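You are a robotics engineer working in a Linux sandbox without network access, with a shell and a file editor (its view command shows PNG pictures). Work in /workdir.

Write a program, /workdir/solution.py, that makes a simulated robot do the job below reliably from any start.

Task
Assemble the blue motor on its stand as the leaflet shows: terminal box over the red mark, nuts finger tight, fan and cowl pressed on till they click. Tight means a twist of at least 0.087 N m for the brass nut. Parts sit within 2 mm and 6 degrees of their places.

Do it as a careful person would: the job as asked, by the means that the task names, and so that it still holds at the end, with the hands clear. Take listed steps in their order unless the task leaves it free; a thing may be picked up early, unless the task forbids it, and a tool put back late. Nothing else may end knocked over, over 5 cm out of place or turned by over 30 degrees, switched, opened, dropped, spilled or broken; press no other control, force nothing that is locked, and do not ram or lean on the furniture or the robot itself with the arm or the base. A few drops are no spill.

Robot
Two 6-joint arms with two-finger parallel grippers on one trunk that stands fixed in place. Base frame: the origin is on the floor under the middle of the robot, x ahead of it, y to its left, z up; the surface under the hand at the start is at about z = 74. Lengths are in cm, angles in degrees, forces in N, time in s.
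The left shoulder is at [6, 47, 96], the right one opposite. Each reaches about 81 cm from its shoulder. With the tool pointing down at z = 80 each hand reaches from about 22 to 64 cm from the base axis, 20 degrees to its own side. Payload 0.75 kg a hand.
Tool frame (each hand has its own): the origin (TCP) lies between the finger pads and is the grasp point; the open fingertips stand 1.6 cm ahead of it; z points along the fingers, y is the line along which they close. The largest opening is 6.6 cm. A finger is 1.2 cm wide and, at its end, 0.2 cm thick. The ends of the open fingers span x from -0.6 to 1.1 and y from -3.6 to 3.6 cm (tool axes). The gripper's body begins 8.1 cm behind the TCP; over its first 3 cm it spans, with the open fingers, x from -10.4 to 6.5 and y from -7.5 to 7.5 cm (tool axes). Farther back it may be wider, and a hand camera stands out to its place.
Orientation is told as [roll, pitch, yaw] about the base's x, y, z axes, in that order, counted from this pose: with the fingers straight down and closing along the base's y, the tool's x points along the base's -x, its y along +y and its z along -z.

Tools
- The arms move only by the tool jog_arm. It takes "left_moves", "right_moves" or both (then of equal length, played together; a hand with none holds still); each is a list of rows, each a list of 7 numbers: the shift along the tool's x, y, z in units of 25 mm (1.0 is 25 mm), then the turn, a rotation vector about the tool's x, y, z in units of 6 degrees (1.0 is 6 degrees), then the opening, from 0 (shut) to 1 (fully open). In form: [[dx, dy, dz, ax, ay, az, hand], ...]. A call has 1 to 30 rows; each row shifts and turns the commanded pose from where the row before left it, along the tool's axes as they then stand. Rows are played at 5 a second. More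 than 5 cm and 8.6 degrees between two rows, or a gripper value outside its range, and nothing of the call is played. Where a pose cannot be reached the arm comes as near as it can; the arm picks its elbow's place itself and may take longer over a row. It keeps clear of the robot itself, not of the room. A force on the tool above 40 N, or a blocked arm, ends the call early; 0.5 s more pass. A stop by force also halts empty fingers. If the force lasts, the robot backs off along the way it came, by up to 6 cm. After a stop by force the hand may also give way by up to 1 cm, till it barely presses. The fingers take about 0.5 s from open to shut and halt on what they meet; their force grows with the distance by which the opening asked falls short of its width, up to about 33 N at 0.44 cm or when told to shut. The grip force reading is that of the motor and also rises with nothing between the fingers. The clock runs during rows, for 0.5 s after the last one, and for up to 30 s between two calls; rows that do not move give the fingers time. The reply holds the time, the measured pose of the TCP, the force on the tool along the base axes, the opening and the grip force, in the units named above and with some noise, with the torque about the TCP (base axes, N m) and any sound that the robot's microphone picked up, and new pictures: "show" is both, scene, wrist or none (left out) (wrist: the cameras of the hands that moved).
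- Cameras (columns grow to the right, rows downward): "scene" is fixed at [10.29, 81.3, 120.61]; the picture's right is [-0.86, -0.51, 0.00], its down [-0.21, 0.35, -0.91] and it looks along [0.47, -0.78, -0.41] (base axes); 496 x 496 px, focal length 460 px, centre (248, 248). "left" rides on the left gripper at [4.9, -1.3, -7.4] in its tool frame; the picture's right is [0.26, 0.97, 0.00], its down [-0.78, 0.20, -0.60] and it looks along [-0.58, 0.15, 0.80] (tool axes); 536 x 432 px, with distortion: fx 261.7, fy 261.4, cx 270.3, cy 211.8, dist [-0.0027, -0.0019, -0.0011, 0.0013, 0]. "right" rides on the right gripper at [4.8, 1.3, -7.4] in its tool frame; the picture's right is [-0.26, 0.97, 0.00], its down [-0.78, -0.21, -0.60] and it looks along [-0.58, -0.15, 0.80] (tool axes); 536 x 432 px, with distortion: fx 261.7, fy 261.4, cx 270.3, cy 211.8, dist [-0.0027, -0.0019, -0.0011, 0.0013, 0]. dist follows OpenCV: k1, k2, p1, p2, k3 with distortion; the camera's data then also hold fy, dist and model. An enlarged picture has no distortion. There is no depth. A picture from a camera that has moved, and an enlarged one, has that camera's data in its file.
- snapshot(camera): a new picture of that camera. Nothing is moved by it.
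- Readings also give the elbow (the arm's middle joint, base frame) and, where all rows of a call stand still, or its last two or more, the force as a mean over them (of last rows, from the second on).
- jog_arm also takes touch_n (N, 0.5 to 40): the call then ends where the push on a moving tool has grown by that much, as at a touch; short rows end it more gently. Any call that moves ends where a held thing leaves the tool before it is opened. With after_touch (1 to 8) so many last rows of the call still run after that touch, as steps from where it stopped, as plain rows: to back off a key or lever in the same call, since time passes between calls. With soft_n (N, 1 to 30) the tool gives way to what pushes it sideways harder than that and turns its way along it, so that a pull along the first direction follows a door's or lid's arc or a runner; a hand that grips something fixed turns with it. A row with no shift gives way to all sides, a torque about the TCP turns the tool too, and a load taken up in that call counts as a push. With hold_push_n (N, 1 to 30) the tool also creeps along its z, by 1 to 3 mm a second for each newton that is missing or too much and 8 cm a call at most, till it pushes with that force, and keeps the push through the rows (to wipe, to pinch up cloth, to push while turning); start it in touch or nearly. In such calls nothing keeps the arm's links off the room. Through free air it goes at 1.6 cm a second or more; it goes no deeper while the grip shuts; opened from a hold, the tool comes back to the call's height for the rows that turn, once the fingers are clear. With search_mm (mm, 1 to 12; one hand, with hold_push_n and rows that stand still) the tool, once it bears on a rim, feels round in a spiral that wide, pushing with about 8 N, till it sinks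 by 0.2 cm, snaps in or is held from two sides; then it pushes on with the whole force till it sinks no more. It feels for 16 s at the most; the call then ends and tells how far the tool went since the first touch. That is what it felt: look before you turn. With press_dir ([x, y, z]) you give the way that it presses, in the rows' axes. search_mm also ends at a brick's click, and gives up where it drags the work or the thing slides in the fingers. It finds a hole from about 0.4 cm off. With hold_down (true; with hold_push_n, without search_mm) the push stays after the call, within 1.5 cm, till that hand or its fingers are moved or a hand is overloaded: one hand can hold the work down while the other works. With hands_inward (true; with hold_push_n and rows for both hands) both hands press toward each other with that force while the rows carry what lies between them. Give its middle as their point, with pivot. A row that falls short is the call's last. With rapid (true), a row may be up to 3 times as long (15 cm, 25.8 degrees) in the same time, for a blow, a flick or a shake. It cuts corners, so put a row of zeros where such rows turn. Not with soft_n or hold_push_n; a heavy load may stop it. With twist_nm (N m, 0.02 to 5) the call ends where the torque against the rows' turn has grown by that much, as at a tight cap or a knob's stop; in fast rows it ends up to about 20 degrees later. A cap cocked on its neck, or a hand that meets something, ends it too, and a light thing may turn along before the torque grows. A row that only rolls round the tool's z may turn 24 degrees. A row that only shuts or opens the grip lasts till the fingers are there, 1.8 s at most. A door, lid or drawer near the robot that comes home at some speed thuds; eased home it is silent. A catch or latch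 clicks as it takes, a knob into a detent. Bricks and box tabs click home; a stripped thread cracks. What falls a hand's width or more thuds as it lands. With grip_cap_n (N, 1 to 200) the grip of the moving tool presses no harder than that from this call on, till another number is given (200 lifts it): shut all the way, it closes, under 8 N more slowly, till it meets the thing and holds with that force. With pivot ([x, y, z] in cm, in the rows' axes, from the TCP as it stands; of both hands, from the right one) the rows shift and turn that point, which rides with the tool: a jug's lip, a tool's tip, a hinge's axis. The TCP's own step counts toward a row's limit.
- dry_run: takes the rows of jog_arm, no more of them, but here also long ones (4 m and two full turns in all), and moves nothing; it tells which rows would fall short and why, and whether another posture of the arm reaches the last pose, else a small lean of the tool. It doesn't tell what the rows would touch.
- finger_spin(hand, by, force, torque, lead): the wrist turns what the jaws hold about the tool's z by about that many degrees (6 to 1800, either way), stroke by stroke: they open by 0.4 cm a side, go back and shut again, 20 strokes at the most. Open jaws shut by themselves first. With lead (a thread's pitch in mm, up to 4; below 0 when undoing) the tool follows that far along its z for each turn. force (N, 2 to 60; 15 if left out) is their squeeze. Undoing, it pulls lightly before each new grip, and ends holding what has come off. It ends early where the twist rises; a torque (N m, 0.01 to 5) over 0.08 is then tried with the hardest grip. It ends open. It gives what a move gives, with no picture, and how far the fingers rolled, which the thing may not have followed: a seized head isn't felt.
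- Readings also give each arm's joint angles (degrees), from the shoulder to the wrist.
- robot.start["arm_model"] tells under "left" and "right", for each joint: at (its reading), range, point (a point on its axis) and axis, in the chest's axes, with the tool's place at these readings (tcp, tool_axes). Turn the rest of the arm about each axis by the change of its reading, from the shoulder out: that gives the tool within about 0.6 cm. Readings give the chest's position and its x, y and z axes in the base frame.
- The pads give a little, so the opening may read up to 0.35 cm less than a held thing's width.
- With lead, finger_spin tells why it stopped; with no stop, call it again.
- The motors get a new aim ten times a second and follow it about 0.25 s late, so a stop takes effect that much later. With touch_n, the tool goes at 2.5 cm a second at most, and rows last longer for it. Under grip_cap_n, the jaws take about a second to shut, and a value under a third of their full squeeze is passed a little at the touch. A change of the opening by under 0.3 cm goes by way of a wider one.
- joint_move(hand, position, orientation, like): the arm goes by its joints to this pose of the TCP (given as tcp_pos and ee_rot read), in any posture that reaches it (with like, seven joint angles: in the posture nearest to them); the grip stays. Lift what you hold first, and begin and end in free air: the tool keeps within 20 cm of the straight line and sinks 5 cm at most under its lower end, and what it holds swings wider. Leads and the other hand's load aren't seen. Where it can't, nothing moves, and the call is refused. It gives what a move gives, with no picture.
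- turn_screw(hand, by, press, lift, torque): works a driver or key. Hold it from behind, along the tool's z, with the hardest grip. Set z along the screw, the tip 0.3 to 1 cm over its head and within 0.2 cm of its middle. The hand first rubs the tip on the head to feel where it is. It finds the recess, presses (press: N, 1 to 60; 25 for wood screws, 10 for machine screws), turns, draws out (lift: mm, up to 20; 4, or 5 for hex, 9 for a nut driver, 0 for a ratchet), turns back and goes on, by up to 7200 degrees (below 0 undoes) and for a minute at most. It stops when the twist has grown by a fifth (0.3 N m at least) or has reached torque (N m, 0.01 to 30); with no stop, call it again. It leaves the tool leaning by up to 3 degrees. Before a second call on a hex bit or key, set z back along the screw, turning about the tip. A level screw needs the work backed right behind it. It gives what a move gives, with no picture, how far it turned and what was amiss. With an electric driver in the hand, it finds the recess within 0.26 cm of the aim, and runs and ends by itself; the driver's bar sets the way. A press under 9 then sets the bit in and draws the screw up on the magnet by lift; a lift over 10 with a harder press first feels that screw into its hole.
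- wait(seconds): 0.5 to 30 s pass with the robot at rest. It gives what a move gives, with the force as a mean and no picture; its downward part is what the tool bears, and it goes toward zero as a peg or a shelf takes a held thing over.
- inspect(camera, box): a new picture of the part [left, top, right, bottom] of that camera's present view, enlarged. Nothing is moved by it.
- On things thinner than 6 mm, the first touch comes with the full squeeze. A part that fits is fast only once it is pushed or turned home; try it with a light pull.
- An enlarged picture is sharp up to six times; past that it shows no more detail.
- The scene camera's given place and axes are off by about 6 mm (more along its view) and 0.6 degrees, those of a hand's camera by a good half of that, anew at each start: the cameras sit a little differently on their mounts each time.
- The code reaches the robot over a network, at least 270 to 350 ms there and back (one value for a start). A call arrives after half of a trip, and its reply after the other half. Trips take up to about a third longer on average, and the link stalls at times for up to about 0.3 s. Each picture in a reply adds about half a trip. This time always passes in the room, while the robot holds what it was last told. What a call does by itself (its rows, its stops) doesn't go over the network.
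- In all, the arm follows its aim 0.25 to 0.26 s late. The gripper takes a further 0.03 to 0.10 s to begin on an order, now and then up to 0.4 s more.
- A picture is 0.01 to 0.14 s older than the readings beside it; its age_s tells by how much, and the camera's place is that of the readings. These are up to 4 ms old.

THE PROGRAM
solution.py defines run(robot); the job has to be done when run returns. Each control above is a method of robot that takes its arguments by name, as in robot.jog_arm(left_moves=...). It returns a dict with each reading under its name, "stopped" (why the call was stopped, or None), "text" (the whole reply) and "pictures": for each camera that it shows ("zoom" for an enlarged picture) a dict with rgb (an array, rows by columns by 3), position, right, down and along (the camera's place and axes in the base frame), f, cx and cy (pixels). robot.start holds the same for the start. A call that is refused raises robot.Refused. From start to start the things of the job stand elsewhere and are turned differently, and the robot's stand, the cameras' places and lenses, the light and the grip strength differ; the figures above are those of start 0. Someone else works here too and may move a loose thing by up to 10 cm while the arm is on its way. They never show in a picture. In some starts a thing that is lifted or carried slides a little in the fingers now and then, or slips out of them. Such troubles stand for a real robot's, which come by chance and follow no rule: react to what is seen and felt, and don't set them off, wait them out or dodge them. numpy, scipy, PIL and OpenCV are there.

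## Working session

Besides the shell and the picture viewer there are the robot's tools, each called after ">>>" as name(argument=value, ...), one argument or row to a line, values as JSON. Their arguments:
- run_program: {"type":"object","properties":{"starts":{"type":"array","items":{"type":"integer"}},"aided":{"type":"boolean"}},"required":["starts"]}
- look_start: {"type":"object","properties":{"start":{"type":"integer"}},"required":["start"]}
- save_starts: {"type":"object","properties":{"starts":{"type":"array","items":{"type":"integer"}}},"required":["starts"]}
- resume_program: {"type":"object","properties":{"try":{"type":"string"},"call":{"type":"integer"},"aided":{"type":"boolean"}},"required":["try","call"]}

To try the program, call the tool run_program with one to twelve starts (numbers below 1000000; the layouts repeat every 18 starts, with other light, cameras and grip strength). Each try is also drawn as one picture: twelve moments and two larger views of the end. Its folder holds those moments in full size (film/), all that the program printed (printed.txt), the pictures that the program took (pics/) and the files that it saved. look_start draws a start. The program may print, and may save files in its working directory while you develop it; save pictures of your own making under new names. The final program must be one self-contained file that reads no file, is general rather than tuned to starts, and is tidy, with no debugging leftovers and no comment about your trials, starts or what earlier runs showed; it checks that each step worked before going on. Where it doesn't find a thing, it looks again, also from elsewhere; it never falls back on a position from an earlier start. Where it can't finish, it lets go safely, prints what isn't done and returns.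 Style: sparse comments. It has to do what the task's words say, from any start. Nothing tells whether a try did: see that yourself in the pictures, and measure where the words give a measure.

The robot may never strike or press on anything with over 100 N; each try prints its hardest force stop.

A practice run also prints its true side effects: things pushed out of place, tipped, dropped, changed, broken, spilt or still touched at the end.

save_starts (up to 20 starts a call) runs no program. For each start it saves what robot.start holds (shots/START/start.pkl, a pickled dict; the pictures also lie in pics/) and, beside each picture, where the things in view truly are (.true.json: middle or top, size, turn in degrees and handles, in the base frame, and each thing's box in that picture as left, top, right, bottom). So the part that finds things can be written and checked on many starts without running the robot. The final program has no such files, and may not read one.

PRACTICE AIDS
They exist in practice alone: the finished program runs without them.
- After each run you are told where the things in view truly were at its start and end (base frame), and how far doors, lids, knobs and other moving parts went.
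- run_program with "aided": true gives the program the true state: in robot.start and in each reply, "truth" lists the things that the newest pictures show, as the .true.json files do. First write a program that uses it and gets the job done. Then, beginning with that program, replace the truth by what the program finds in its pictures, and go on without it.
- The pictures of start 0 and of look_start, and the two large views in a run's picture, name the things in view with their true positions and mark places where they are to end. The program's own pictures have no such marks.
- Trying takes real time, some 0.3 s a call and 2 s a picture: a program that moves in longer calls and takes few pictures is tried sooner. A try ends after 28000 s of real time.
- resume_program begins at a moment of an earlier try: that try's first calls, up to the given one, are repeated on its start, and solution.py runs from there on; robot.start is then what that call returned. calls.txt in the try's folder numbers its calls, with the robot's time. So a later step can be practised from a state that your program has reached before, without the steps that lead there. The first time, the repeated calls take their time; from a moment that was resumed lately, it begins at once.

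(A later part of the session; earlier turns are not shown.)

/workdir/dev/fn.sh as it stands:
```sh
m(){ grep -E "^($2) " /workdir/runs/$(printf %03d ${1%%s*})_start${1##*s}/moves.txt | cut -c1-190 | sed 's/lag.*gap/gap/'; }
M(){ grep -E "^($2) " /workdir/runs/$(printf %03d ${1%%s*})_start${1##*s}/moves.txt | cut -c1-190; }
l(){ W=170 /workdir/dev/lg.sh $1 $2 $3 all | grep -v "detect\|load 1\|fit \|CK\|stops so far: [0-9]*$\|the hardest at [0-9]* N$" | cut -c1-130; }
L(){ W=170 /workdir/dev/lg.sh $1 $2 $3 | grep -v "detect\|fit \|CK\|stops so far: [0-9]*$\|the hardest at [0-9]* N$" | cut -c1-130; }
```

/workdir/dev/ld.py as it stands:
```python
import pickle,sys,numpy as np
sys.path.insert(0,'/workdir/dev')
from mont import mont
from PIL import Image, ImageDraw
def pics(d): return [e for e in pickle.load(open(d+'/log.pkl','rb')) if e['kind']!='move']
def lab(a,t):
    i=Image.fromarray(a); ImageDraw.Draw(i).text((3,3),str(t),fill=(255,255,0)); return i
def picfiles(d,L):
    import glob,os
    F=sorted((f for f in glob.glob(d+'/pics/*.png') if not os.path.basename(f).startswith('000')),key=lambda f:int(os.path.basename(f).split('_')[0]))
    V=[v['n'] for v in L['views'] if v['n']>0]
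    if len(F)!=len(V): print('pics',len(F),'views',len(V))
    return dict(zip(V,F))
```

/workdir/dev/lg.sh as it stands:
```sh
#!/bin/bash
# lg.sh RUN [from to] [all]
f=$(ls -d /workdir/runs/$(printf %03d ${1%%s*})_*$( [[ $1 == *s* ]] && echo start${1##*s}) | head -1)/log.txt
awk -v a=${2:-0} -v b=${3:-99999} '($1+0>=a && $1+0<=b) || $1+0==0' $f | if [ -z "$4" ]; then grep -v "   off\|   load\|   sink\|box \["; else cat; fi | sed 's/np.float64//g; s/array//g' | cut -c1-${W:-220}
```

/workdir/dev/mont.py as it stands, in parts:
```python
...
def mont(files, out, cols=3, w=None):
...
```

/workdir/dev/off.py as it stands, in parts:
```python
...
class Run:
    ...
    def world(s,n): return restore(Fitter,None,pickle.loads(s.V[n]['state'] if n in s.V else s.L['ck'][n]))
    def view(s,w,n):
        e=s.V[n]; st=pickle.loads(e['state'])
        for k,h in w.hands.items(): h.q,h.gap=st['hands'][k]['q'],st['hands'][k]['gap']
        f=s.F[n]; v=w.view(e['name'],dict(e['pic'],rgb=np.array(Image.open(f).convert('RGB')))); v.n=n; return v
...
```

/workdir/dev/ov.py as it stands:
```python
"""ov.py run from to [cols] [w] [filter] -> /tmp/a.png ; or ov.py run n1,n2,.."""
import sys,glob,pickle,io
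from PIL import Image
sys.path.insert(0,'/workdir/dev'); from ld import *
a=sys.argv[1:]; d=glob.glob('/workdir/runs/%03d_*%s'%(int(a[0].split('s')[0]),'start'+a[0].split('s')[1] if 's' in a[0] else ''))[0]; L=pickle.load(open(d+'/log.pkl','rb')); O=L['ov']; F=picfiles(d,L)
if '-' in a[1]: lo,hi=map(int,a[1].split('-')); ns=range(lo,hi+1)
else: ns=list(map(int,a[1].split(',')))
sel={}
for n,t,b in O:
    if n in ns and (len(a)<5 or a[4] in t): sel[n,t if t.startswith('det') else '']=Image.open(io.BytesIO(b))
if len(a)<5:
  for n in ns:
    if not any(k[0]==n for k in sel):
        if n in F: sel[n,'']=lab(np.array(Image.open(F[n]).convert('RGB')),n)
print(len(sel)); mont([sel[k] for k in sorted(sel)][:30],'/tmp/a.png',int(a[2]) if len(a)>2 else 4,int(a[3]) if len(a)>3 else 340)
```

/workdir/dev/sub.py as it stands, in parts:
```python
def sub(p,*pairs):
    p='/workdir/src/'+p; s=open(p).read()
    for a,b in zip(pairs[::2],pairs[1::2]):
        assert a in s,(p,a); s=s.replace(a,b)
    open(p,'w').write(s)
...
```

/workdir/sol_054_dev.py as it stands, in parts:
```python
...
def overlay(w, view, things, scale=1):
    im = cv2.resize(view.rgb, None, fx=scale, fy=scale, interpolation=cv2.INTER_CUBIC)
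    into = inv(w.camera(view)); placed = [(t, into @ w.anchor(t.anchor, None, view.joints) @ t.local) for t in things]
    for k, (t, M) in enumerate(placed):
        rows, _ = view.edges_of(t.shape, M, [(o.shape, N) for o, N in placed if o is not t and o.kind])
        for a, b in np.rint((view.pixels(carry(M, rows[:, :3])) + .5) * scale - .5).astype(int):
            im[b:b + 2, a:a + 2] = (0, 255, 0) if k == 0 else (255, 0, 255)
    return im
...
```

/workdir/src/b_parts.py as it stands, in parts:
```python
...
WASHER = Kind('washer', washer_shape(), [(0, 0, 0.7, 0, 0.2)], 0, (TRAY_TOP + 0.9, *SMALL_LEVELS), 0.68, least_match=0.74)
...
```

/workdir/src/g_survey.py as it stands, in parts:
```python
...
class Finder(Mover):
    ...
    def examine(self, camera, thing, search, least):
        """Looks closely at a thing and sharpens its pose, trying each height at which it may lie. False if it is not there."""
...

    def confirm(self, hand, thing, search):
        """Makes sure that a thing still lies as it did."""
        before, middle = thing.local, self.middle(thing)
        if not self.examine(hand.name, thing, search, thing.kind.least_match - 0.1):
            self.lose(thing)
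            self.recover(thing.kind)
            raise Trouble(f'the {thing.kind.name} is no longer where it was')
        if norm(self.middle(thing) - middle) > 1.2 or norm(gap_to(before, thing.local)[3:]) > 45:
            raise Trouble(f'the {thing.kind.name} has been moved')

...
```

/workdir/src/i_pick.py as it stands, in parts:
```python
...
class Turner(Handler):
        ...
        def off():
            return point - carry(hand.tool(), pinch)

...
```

View /tmp/a.png

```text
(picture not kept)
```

```bash
cd /workdir; cat src/i_pick.py
```

```text
# ---------------------------------------------------------------- taking and setting down

def resting(T, kind):
    """The pose in which a part comes to rest when it is let go on the bench at T."""
    if abs(T[2, 2]) < 0.5:
        return frame([*T[:2, 3], BENCH + kind.lying], rot_z(heading(T[:, 2])) @ rot_y(90))
    return frame([*T[:2, 3], min(kind.levels)], rot_z(heading(T[:, 0])))


class Handler(Planner):
    """Picks things up, carries them and lets them down by touch."""

    def approach(self, hand, thing, grip, grasp):
        """Brings the open fingers round a thing, looking at it on the way."""
        def target(rise):
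            return shifted(self.pose(thing) @ grasp, UP * rise)

        top = carry(self.pose(thing), thing.kind.cloud)[:, 2].max()
        hover = top + 1.0 - carry(target(0), finger_points(grip.gap))[:, 2].min()
        level = max(OVERHEAD, top + 4)
        back = min(18, (target(0)[2, 3] - 1.5 - level) / target(0)[2, 2])
        lookout = target(0) @ frame(-UP * back)
        lookout = hand.leaned_to_reach(shifted(lookout, [max(0, 23 - lookout[0, 3]), 0, 0]))
        self.tried.append(target(0)[:3, :3])
        self.travel(self.use(hand), climb(hand, lookout, level, None)[-1], WIDEST)
        self.confirm(hand, thing, 1.2)
        self.travel(hand, target(max(hover, 2)), grip.gap)
        self.confirm(hand, thing, 0.5)
        if norm(hand.home_in(TIP, target(0), 0.17 if thing.kind.span < 2 else 0.25, 1.5)) > 0.4:
            raise Trouble(f'the fingers do not get round the {thing.kind.name}')
        if grip in GRIPS[WASHER][1:]:
            hand.sink(TIP, carry(target(-0.4), TIP), 3, True)

    def grab(self, hand, thing, grip, grasp):
        self.approach(hand, thing, grip, grasp)
        pose = self.pose(thing)
        hand.shut(grip.force)
        log('gap', hand.gap, 'for', grip.width)
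        if not grip.width - 0.36 < hand.gap < 1.05 * grip.width + 0.15:
            hand.set_gap(grip.gap)
            raise Trouble(f'the fingers missed the {thing.kind.name}')
        local = inv(hand.tool()) @ pose
        thing.anchor, thing.local = hand.name, shifted(local, [0, -carry(local, grip.point)[1], 0])
        hand.load, hand.grip, hand.taken = thing, grip, thing.local

    def see_load(self, hand, point, radius):
        """Measures where the hand is over the motor and how the load sits in the fingers; it may have slid or swung."""
        thing, held = hand.load, hand.load.local
        view, best = self.look(hand.name, point, radius), (0.42, held, None)
        pinch = carry(held, hand.grip.point)
        lever = np.eye(6)
        lever[:3, 3:] = np.radians(np.cross(np.eye(3), held[:3, 3] - pinch)).T
        for loose, swung in ((0, 0), *[(1, angle) for angle in (0, 6, -6, 13, -13, 21, -21, 30, -30, 40, -40)]):
            if abs(swung) > 6 and best[0] > (0.72 if thing.kind is WASHER else 0.6):
                break
            thing.local = frame(pinch, rot_y(swung)) @ shifted(held, -pinch)
            thing.doubt = lever * np.square([0.3, 0.1, 0.3, 3, 6, 6] if loose else [0.08, 0.08, 0.06, 1.5, 2, 1.5]) @ lever.T
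            accept = self.fit(view, [thing] + self.guides(), search=min(0.8, 2 * thing.kind.height) * loose)
            log('   load', loose, swung, thing.match, thing.tint, thing.seen)
            if thing.match - 0.05 * loose > best[0] and (thing.tint > 0.4 or thing.match > 0.75):
                best = (thing.match - 0.05 * loose, thing.local, accept)
        thing.match, thing.local, accept = best
        keep(self, view, [thing] + self.motor(), 'LOAD') if not accept else None
        if accept:
            accept()
        return accept is not None

    def draw_in(self, hand, below):
        """Draws a load toward the shoulder while it is too far out to be lifted, keeping so much room below it."""
        thing, T = hand.load, hand.tool()
        room, step = Room(self, T[:3, 3], thing), frame(unit((hand.shoulder - T[:3, 3]) * [1, 1, 0]))
        while not hand.lifts(T, thing, 5 * below) and room.tightness(step @ T, hand.gap) < math.inf:
            if room.round(carry(step @ T @ thing.local, thing.kind.cloud) + UP * (1 - below)) < 0.8:
                break
            T = step @ T
        log('draw in', (T - hand.tool())[:3, 3])
        hand.line_to(T)

    def take_up(self, hand, thing, grip, grasp):
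        self.grab(hand, thing, grip, grasp)
        if self.pose(thing)[2, 2] < 0.5 and not hand.lifts(hand.tool(), thing):
            self.draw_in(hand, 0)
            hand.rise(5)
            self.draw_in(hand, 1.8)
        else:
            hand.rise(2.5)
        self.see_load(hand, self.middle(thing), thing.kind.span + 1)
        log('taken', gap_to(inv(grasp), thing.local), hand.force)
        if thing.kind is STATOR and norm(gap_to(hand.taken, thing.local)[3:]) > 4.5:
            thing.local = hand.taken
            self.land(hand)
            raise Trouble('the stator has swung in the fingers')

    def drag(self, hand, thing, grip, grasp, path):
        """Slides a thing along the bench through these poses."""
        self.grab(hand, thing, grip, grasp)
        hand.load, start, poses = None, hand.tool(), []
        held, z = inv(thing.local), start[2, 3] - 0.2
        for goal in (T @ held for T in path[1:]):
            way = gap_to(start, goal) * [1, 1, 0, 1, 1, 1]
            poses += [shifted(nudged(start, way * u), UP * (z - start[2, 3])) for u in (1 / 3, 2 / 3, 1)]
            start = goal
        hand.follow(poses)
        hand.load = thing
        self.release(hand, 'bench', resting(self.pose(thing), thing.kind))

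    def let_down(self, hand, seat, height, push, steer=False):
        hand.sink(hand.load.local[:3, 3], self.seat_pose(seat, 0, height)[:3, 3], push, steer)

    def bring(self, hand, seat):
        """Holds the load just over the place where it first meets its guides; returns its turn there."""
        def goal(height):
            return self.seat_pose(seat, turn, seat.entry + height) @ inv(thing.local)

        thing, mouth = hand.load, self.seat_pose(seat, 0, seat.entry + 0.5)[:3, 3]
        room, stages = Room(self, mouth, thing, 0.2), [(1.1, 0.5, 0.7)]
        looks = seat.anchor == 'stand' or thing.kind.span > 2
        if seat.anchor == 'stand':
            stages += [(0.4, 0.15, 1.3), (0.2, 0.055, 1.3)] if thing.kind.span < 2 else [(0.25, 0.09, 1.3)]
        for _ in range(3):
            cost, turn = self.best_turn(hand, seat, inv(thing.local), hand.grip.loose - 0.2, room)
            log('bring', cost, turn)
            if turn is None:
                break
            self.travel(hand, hand.leaned_to_reach(goal(2.3)))
            for height, within, askew in stages:
                if looks and not self.see_load(hand, mouth, thing.kind.radius + 3) and seat.anchor == 'stand':
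                    raise Trouble(f'the {thing.kind.name} is not seen in the fingers')
                if norm(gap_to(hand.tool(), goal(height))[3:]) > 7:
                    break
                hand.home_in(thing.local[:3, 3], goal(height), within, askew)
            else:
                return turn
        raise Trouble(f'the {thing.kind.name} sits badly in the fingers')

    def off_seat(self, seat, thing):
        return (self.pose(thing) - self.seat_pose(seat))[:3, 3]

    def release(self, hand, anchor, local):
        thing = hand.load
        if hand.force[2] > 7:
            hand.send([shifted(hand.aim, UP * min(0.8, (hand.force[2] - 3) / 15))])
        hand.load = None
        hand.set_gap(hand.grip.loose)
        thing.anchor, thing.local, thing.doubt, thing.sight = anchor, local, None, UP
        hand.rise(2.5)

    def land(self, hand):
        """Lets the load straight down onto the bench."""
        thing = hand.load
        hand.sink(thing.local[:3, 3], resting(self.pose(thing), thing.kind)[:3, 3] - UP * 0.5, 3)
        self.release(hand, 'bench', resting(self.pose(thing), thing.kind))

    def set_down(self, hand, stop):
        self.bring(hand, stop)
        self.land(hand)


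# ---------------------------------------------------------------- turning nuts

PITCH, ROUND_NUT = 0.1, 2.1


def nut_pinch(lean):
    """The point of the tool that goes onto a nut's middle; leaning fingers reach further over it."""
    return END - attitude(0, lean).T @ [lean / 130, 0, lean / 250]


class Turner(Handler):
    """Runs nuts down with the fingers, stroke by stroke."""

    def holds_fast(self, hand):
        """Tries the load with a light pull."""
        before = hand.tool()
        for _ in range(14):
            hand.slide(UP * 0.2)
            log('   pull', (hand.tool() - before)[2, 3], hand.force)
            if (hand.tool() - before)[2, 3] > 0.55:
                return False
            if hand.force[2] < -8.5:
                break
        hand.send([shifted(hand.aim, -UP * 0.4)])
        return True

    def start_nut(self, hand, seat):
        """Presses the nut onto the rod's end and turns it till the thread has taken it."""
        axis = self.seat_pose(seat)[:3, 3]
        self.let_down(hand, seat, 0.3, 5, True)
        T, poses = shifted(hand.tool(), -UP * 0.3), []
        for angle in range(8, 121, 8):
            pose = frame(axis, rot_z(-angle)) @ shifted(T, -axis)
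            if angle > 32 and not hand.reaches(pose, max(58.8, hand.stretch(T) + 0.1)):
                break
            poses.append(pose)
        hand.follow(poses)
        return self.holds_fast(hand)

    def longest_stroke(self, nut, point, stretch=59.0):
        """The hand, lean, middle yaw and angle of the longest stroke in which a nut can be turned."""
        room, strokes = Room(self, point, nut), []
        for hand, lean in ((hand, lean) for hand in self.hands.values() for lean in range(0, 49, 3)):
            yaws, free = heading(point - hand.shoulder) + np.arange(-156, 157, 4), -4
            poses = np.array([frame(point, attitude(yaw, lean)) for yaw in yaws]) @ frame(-nut_pinch(lean))
            for yaw, T, reached in zip(yaws, poses, hand.reaches(poses, stretch)):
                free = free + 4 if reached and room.tightness(T, ROUND_NUT) + room.tightness(T, 1.1) < math.inf else -4
                # A stroke may fall a little short of the next flats: the closing jaws turn the nut the rest of the way.
                stroke = min((free + 8) // 60 * 60, free - 4)
                if stroke >= 48:
                    strokes.append((math.log(stroke) - lean / 20 + free / 1000, hand, lean, yaw - free / 2, stroke))
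        if strokes:
            return max(strokes, key=lambda stroke: stroke[0])[1:]
        if stretch < 59.7:
            return self.longest_stroke(nut, point, stretch + 0.4)
        raise Trouble('a nut cannot be reached for turning', 5)

    def see_nut(self, hand, nut, seat):
        """Measures how high a nut stands on its rod and how it is turned; False if it is not seen."""
        self.forget_play(hand, 2.5)
        view = self.look(hand.name, self.middle(nut), 4)
        self.fit(view, sorted(self.motor(), key=lambda t: t.kind is not SHIELD), search=0.5)()
        twins = [Thing(NUT, 'stand', frame(seat.point + UP * height, rot_z(turn)), spread(0.03, 0.15, 0.5, 10))
                 for height in (0, 0.3, 0.6) for turn in (0, 20, 40)]
        for twin in twins:
            self.fit(view, [twin], learn=False)()
        best = max(twins, key=lambda twin: twin.match * (twin.tint > 0.45))
        log('NUT', best.match, best.tint, best.local[:3, 3] - seat.point, heading(best.local[:, 0]))
        if best.match > 0.6:
            nut.local = frame([*seat.point[:2], best.local[2, 3]], rot_z(heading(best.local[:, 0])))
        return best.match > 0.6

    def snug(self, hand, pinch, gap, angle):
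        """Turns on slowly, by the angle at most, till the nut resists so much that its corners part the jaws."""
        easy = 0
        for _ in range(int(angle / 3.5)):
            hand.slide(np.zeros(3), turn=-UP * 3.5, about=pinch)
            twist = hand.torque[2] - np.cross(hand.tool()[:3, :3] @ pinch / 100, hand.force)[2]
            gap, easy = min(gap, hand.gap), easy + 1 if twist < 0.07 else 0
            log('   snug', twist, hand.torque, hand.gap)
            if twist > 0.125 and hand.gap > gap + (0.03 if twist > 0.24 else 0.065):
                return True
            if easy == 3 or gap < 0.8:
                break
        return False

    def tighten(self, nut, seat):
        point, trim = self.seat_pose(seat, 0, 0.62)[:3, 3], np.zeros(3)
        hand, lean, middle, stroke = self.longest_stroke(nut, point)
        log('stroke', hand.name, lean, stroke)
        pinch = nut_pinch(lean)

        def pose(angle):
            return frame(point + trim, attitude(middle + angle, lean)) @ frame(-pinch)

        def yaw():
            return wrap(heading(hand.tool()[:, 1]) - 90 - middle)

        def off():
            return point - carry(hand.tool(), pinch)

        def sweep(to, pace, **options):
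            angles = np.linspace(yaw(), to, math.ceil(abs(to - yaw()) / pace) + 1)[1:]
            return hand.follow([pose(angle) for angle in angles], rapid=pace > 8, **options)

        self.travel(self.use(hand), shifted(pose(0), UP * 2.5), ROUND_NUT)
        if not self.see_nut(hand, nut, seat):
            self.face(hand, point, 20, 10, 30)
            if not self.see_nut(hand, nut, seat):
                self.lose(nut)
            raise Trouble('a nut is not seen on its rod')
        hand.home_in(pinch, pose(0), 0.3, 1.5)
        left, flats = self.off_seat(seat, nut)[2] / PITCH * 360, heading(self.pose(nut)[:, 0]) + 30 - middle
        tight = False
        while not tight and left > -900:
            early = left > stroke + 480
            short = 16 if early or stroke < 60 else 3
            start = stroke / 2 - max(0, (stroke / 2 - flats + short) % 60 - short)
            if sweep(start, 24 - lean / 3):
                break
            trim = np.clip(trim + 0.6 * off(), [-0.5, -0.5, -0.05], 0.5)
            for _ in range(4):
                if norm(off()) > 0.3 or off()[2] < -0.15:
                    hand.slide(off())
            hand.shut()
            gap = hand.gap
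            if gap < 0.8:
                break
            if early:
                sweep(-stroke / 2, 22 - lean / 3)
            elif left < -300 or sweep(-stroke / 2, 8, twist_nm=0.13):
                tight = self.snug(hand, pinch, gap, min(70, yaw() + stroke / 2 + 5))
            log('   turned', left, start, off(), gap, hand.gap, hand.torque, hand.force)
            flats, left = yaw(), left - max(start - yaw(), 30)
            hand.set_gap(ROUND_NUT)
        hand.set_gap(ROUND_NUT)
        self.travel(hand, shifted(pose(yaw() / 2), UP * 2.5))
        if not (tight and self.see_nut(hand, nut, seat) and self.off_seat(seat, nut)[2] < 0.2):
            raise Trouble('a nut is not tight', 2)
```

```bash
cd /workdir; grep -n "NOT SEEN\|TROUBLE" runs/057_start201/log.txt | cut -c1-120 | head -30; . dev/fn.sh; L 57s205 232 252 | cut -c1-200; M 57s205 "23[7-9]|24[01]" | cut -c1-260
```

```text
748:417 TROUBLE the washer is no longer where it was
762:426 TROUBLE the washer is no longer where it was
776:435 TROUBLE the washer is no longer where it was
790:444 TROUBLE the washer is no longer where it was
950:509 TROUBLE the washer is no longer where it was
964:518 TROUBLE the washer is no longer where it was
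232 gap 4.15 for 4.15
236 legs [('left', ([33.24,  5.46]), -170)] []
236 plan stator 0.00 left 19.64 [0. 0. 0.]
246 FOUND stator [36.88 -3.78 73.93] 0.68
246 TROUBLE the stator is no longer where it was
247 legs [('right', ([32.88,  6.22]), -161), ('left', ([32.88,  6.22]), -161)] []
237 r rows 26 tcp [ 32.94 -40.96 100.84] lag [-0.31 -0.78 -0.47  0.32  0.14 -0.01] q [ 13. -15. 116.   0.  77.   2.] gap 5.02 F [6. 2. 2.] M [-0.08  0.09  0.02] 
238 l rows 18 tcp [26.81  8.17 92.88] lag [ 0.1  -0.39 -0.84 -0.06 -0.19  0.05] q [ 63.   9. 108.  -4.  43. -16.] gap 6.60 F [-2.  5.  1.] M [0.12 0.13 0.02] 
240 l rows 9 tcp [28.95  4.45 83.52] lag [-0.07 -0.49  0.05  0.28 -0.31 -0.05] q [ 63.  25. 103.  -6.  32. -16.] gap 5.39 F [0. 1. 2.] M [0.12 0.01 0.  ] 
```

```bash
cd /workdir; . dev/fn.sh; l 57s201 408 452 | cut -c1-140 | head -50; python dev/ov.py 57s201 410,412,419,421,446,448 3 450
```

```text
417 FOUND washer [41.77 29.64 75.9 ] 0.88
417 TROUBLE the washer is no longer where it was
418 plan washer 1.45 left 4.00 [ 3.68 -3.68  7.18]
426 FOUND washer [41.74 29.62 75.9 ] 0.89
426 TROUBLE the washer is no longer where it was
427 plan washer 1.84 left 4.00 [ 3.68 -3.68  7.18]
435 FOUND washer [41.74 29.65 75.9 ] 0.88
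435 TROUBLE the washer is no longer where it was
436 plan washer 1.84 left 4.00 [ 3.68 -3.68  7.18]
444 FOUND washer [41.76 29.65 75.9 ] 0.89
444 TROUBLE the washer is no longer where it was
445 plan washer 1.97 left 4.00 [ 3.68 -3.68  7.18]
449    off [-0.13 -0.05 -1.95] [ 0.15 -0.03  0.09] 1.30
450    off [-0.04  0.03 -0.84] [ 0.1  -0.03  0.32] 2.40
451    off [-0.02  0.01 -0.43] [0.09 0.05 0.14] 2.30
452    off [ 0.   -0.    0.01] [ 0.02 -0.    0.16] 3.30
0Traceback (most recent call last):
  File "/workdir/dev/ov.py", line 15, in <module>
    print(len(sel)); mont([sel[k] for k in sorted(sel)][:30],'/tmp/a.png',int(a[2]) if len(a)>2 else 4,int(a[3]) if len(a)>3 else 340)
                     ~~~~^^^^^^^^^^^^^^^^^^^^^^^^^^^^^^^^^^^^^^^^^^^^^^^^^^^^^^^^^^^^^^^^^^^^^^^^^^^^^^^^^^^^^^^^^^^^^^^^^^^^^^^^^^^^^
  File "/workdir/dev/mont.py", line 6, in mont
    W=max(i.width for i in ims); H=max(i.height for i in ims)
ValueError: max() iterable argument is empty
```

```bash
cd /workdir; cat > /tmp/q.py <<'E'
exec(open('/workdir/dev/off.py').read())
R=Run('057_start201'); ims=[]
print([n for n in R.V if 405<n<452])
for n in [n for n in R.V if 405<n<426]+[447,449]:
    if n not in R.V: continue
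    w=R.world(n); v=R.view(w,n)
    W=[t for t in w.things if t.kind is WASHER and t.anchor=='bench']
    ims.append(lab(overlay(w,v,W),n))
mont(ims[:12],'/tmp/a.png',4,360)
E
python /tmp/q.py; sed -n 735,750p runs/057_start201/log.txt | cut -c1-150
```

```text
[406, 411, 413, 416, 417, 420, 422, 425, 426, 429, 431, 434, 435, 438, 440, 443, 444, 447, 449]
407 === CK step 8 washer real 705 cpu 67 clock 693.80
407 plan washer 1.45 left 4.00 [ 3.68 -3.68  7.18]
411   fit left washer 0.92/1.00 d [ 0.2  -0.21  0.    0.01 -0.04  0.02]
411   fit left washer 0.70/1.00 d [-0.16 -0.33  0.01 -0.05 -0.11  0.  ]
411   fit left washer 0.46/1.00 d [-0.54 -0.43  0.   -0.04 -0.05 -0.02]
413   fit left washer 0.62/1.00 d [ 0.04  0.    0.01  0.02 -0.15  0.  ]
413   fit left washer 0.34/1.00 d [ 0.15 -0.02  0.    0.    0.01 -0.01]
413   fit left washer 0.28/1.00 d [ 0.45  0.1   0.   -0.   -0.01 -0.01]
416   detect washer [([41.7, 29.6, 76.0], 0.95), ([40.9, 24.9, 75.9], 0.95)] 0.5s
417   fit left washer 0.88/1.00 d [ 0.    0.01  0.    0.02 -0.08  0.02]
417   fit left washer 0.70/1.00 d [ 0.01  0.01  0.01 -0.03 -0.16 -0.01]
417   fit left washer 0.42/1.00 d [-0.05  0.    0.   -0.02 -0.03 -0.01]
417 FOUND washer [41.77 29.64 75.9 ] 0.88
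417 TROUBLE the washer is no longer where it was
418 === CK step 8 washer real 718 cpu 67 clock 710.60
418 plan washer 1.45 left 4.00 [ 3.68 -3.68  7.18]
```

View /tmp/a.png

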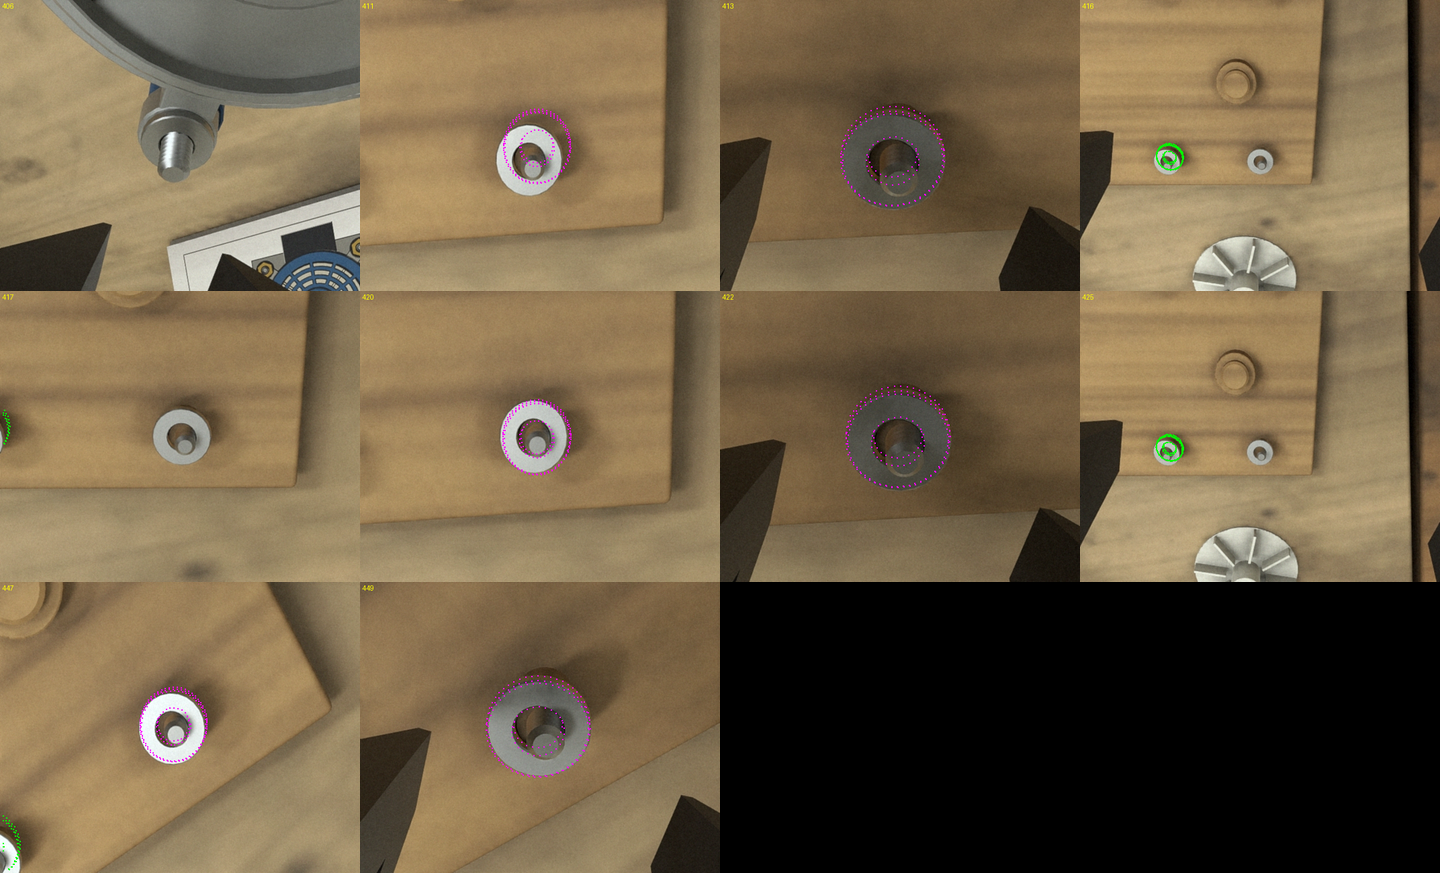

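```bash
cd /workdir; grep -n "median\|mean(" src/c_vision.py; grep -n "Kind(" src/b_parts.py | cut -c1-220; sed -n 1,60p src/c_vision.py
```

```text
27:        self.grain = max(0.005, float(np.median(np.sqrt((self.gx[::3, ::3] ** 2 + self.gy[::3, ::3] ** 2).sum(2)))))
73:            light, glare = g - np.median(g[self.free > 0]), g - max(5.3, g.max() - 0.1)
158:STAND = Kind('stand', stand_shape(), [(0, 0, 1.72, 0, RIM), (0, 0, 5.2, -4, 0), (0, 0, 7.3, -4, -0.7),
161:STATOR = Kind('stator', stator_shape(), [(0, 0, 4.15, 0, 6.6), (*CUP, 1.5, 1.2, 3.5), (5.1, 1, 1.15, 1.7, 5.35),
164:SHIELD = Kind('end shield', shield_shape(), [(0, 0, 4.2, 0, 0.8), (0, 0, 3.88, 0, 1.1), (0, 0, 1.8, 0, 2.1),
166:COWL = Kind('cowl', cowl_shape(), [(0, 0, 4.2, 0, 3.1), (0, 0, 1.5, 3.1, 4.1)], least_match=0.68)
167:FAN = Kind('fan', fan_shape(), [(0, 0, 3.4, 0, 1.15), (0, 0, 0.9, 0, 2.1)], least_match=0.68)
168:ROTOR = Kind('rotor', rotor_shape(), [(0, 0, 0.5, 0, 13.5), (0, 0, 2.0, 4.7, 8.35)], 0, (BENCH, BENCH + 0.7), 2.0, 0.35)
169:CAPACITOR = Kind('capacitor', capacitor_shape(), [(0, 0, 1.25, 0, 5.2)], lying=1.25, least_match=0.76)
170:BEARING = Kind('bearing', bearing_shape(), [(0, 0, 1.3, 0, 0.8)], 0, SMALL_LEVELS, 1.3, least_match=0.66)
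171:SPACER = Kind('spacer ring', spacer_shape(), [(0, 0, 1.25, 0, 0.4)], 0, (TRAY_TOP + 0.7, *SMALL_LEVELS), 1.25,
173:WASHER = Kind('washer', washer_shape(), [(0, 0, 0.7, 0, 0.2)], 0, (TRAY_TOP + 0.9, *SMALL_LEVELS), 0.68, least_match=0.74)
174:NUT = Kind('nut', nut_shape(), [(0, 0, 0.69, 0, 1.1)], 60, SMALL_LEVELS, 0.6, least_match=0.74)
175:BLOCK = Kind('wooden block', block_shape(), [(0, 0, 5.8, 0, 0.2), *[(x / 2, y / 2, 2.3, 0, 5.35) for x, y in RODS]], 90,


# ---------------------------------------------------------------- pictures

class View:
    """One picture, with the best known pose of its camera."""

    def __init__(self, picture):
        self.f, self.centre = picture['f'], np.array([picture['cx'], picture['cy']])
        self.rgb = np.ascontiguousarray(picture['rgb'])
        if 'dist' in picture:
            ideal = np.array([[self.f, 0, self.centre[0]], [0, self.f, self.centre[1]], [0, 0, 1]])
            lens = ideal.copy()
            lens[1, 1] = picture['fy']
            maps = cv2.initUndistortRectifyMap(lens, np.array(picture['dist'], float), None, ideal,
                                               self.rgb.shape[1::-1], cv2.CV_32FC1)
            self.rgb = cv2.remap(self.rgb, *maps, cv2.INTER_CUBIC, borderMode=cv2.BORDER_REPLICATE)
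        u, _, vt = np.linalg.svd(np.array([picture['right'], picture['down'], picture['along']], float).T)
        self.read = frame(picture['position'], u @ vt)
        self.pose = self.read
        self.size = np.array(self.rgb.shape[1::-1])
        self.free = np.ones(self.rgb.shape[:2], np.uint8)
        self.cache = {}
        tone = cv2.GaussianBlur(np.log(self.rgb.astype(np.float32) + 30), (0, 0), 0.9)
        self.gx = cv2.Sobel(tone, cv2.CV_32F, 1, 0, scale=0.125)
        self.gy = cv2.Sobel(tone, cv2.CV_32F, 0, 1, scale=0.125)
        self.grain = max(0.005, float(np.median(np.sqrt((self.gx[::3, ::3] ** 2 + self.gy[::3, ::3] ** 2).sum(2)))))

    def lens(self):
        return self.f, self.centre, self.size, self.read

    def pixels(self, local):
        return self.centre + self.f * local[..., :2] / np.maximum(local[..., 2:], 0.3)

    def project(self, points):
        return self.pixels(carry(inv(self.pose), points))

    def shows(self, uv, margin=3):
        inside = ((uv > margin) & (uv < self.size - 1 - margin)).all(-1)
        at = np.clip(np.rint(uv).astype(int), 0, self.size - 1)
        return inside & (self.free[at[..., 1], at[..., 0]] > 0)

    def normals(self, local, tangents):
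        t = tangents[:, :2] - local[:, :2] / local[:, 2:] * tangents[:, 2:]
        return unit(np.c_[-t[:, 1], t[:, 0]])

    def edges_across(self, uv, normals, reach):
        """Places and strengths of the edges met along each normal."""
        steps = np.arange(-reach - 1, reach + 2)
        at = (uv[:, None] + normals[:, None] * steps[:, None]).astype(np.float32)
        gx, gy = (cv2.remap(g, at, None, cv2.INTER_LINEAR) for g in (self.gx, self.gy))
        nx, ny = normals[:, 0, None, None], normals[:, 1, None, None]
        across = np.sqrt(((gx * nx + gy * ny) ** 2).sum(2))
        along = np.sqrt(((gy * nx - gx * ny) ** 2).sum(2))[:, 1:-1]
        before, here, after = across[:, :-2], across[:, 1:-1], across[:, 2:]
        peak = (here >= before) & (here > after) & (here > 2 * along) & (here > 1.8 * self.grain)
        peak &= cv2.remap(self.free, at, None, cv2.INTER_NEAREST)[:, 1:-1] > 0
        offset = steps[1:-1] + peak * 0.5 * (before - after) / (before - 2 * here + after - 1e-9)
        return offset, peak * here ** 2 / (here ** 2 + (5 * self.grain) ** 2)
```

```bash
cd /workdir; sed -n 66,84p src/c_vision.py; python - <<'E'
exec(open('/workdir/dev/sub.py').read())
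sub('c_vision.py',"np.median(g[self.free > 0])","np.median(g[self.free == self.free.max()])")
sub('g_survey.py',"""    def confirm(self, hand, thing, search):
        \"\"\"Makes sure that a thing still lies as it did.\"\"\"
        before, middle = thing.local, self.middle(thing)
        if not self.examine(hand.name, thing, search, thing.kind.least_match - 0.1):""","""    def confirm(self, hand, thing, search, shaded=False):
        \"\"\"Makes sure that a thing still lies as it did.\"\"\"
        before, middle = thing.local, self.middle(thing)
        if not self.examine(hand.name, thing, search, min(thing.kind.least_match - 0.1, 0.48 if shaded else 1)):""")
sub('i_pick.py',"self.confirm(hand, thing, 0.5)","self.confirm(hand, thing, 0.5, shaded=True)")
E
python build.py; rm -rf /tmp/src_062; cp -r src /tmp/src_062; python -c "
for s in range(235,275): print(s,s%18,end=' | ')"
```

```text
            scale = self.free / (xx + yy + (4 * self.grain) ** 2)
            self.cache[blur] = cv2.GaussianBlur(np.dstack([(xx - yy) * scale, 2 * xy * scale]), (0, 0), blur)
        return self.cache[blur]

    def colour(self, name):
        if name not in self.cache:
            r, g, b = cv2.split(np.log(cv2.GaussianBlur(self.rgb, (0, 0), 0.7).astype(np.float32) + 6))
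            light, glare = g - np.median(g[self.free > 0]), g - max(5.3, g.max() - 0.1)
            tests = {'grey': lambda: np.minimum(np.minimum(0.4 - r + b, 0.25 + r - b), light + 0.9),
                     'pale': lambda: np.minimum(np.minimum(0.52 - r + b, 0.25 + r - b), light + 0.7),
                     'blue': lambda: b - r - 0.25,
                     'red': lambda: np.minimum(r - g - 0.35, r - 2 * g + b - 0.15),
                     'brass': lambda: np.maximum(glare, np.minimum(g - b - 0.55 + 2.5 * np.clip(g - 5.3, 0, 0.16),
                                                                   3 * g - 2 * r - b - 0.1)),
                     'brown': lambda: r - b - 0.3,
                     'dim': lambda: -0.1 - light,
                     'dark': lambda: -0.3 - light}
            self.cache[name] = np.clip(0.5 + tests[name]() / 0.16, 0, 1).astype(np.float32)
        return self.cache[name]
2359 lines
235 1 | 236 2 | 237 3 | 238 4 | 239 5 | 240 6 | 241 7 | 242 8 | 243 9 | 244 10 | 245 11 | 246 12 | 247 13 | 248 14 | 249 15 | 250 16 | 251 17 | 252 0 | 253 1 | 254 2 | 255 3 | 256 4 | 257 5 | 258 6 | 259 7 | 260 8 | 261 9 | 262 10 | 263 11 | 264 12 | 265 13 | 266 14 | 267 15 | 268 16 | 269 17 | 270 0 | 271 1 | 272 2 | 273 3 | 274 4 | 
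```

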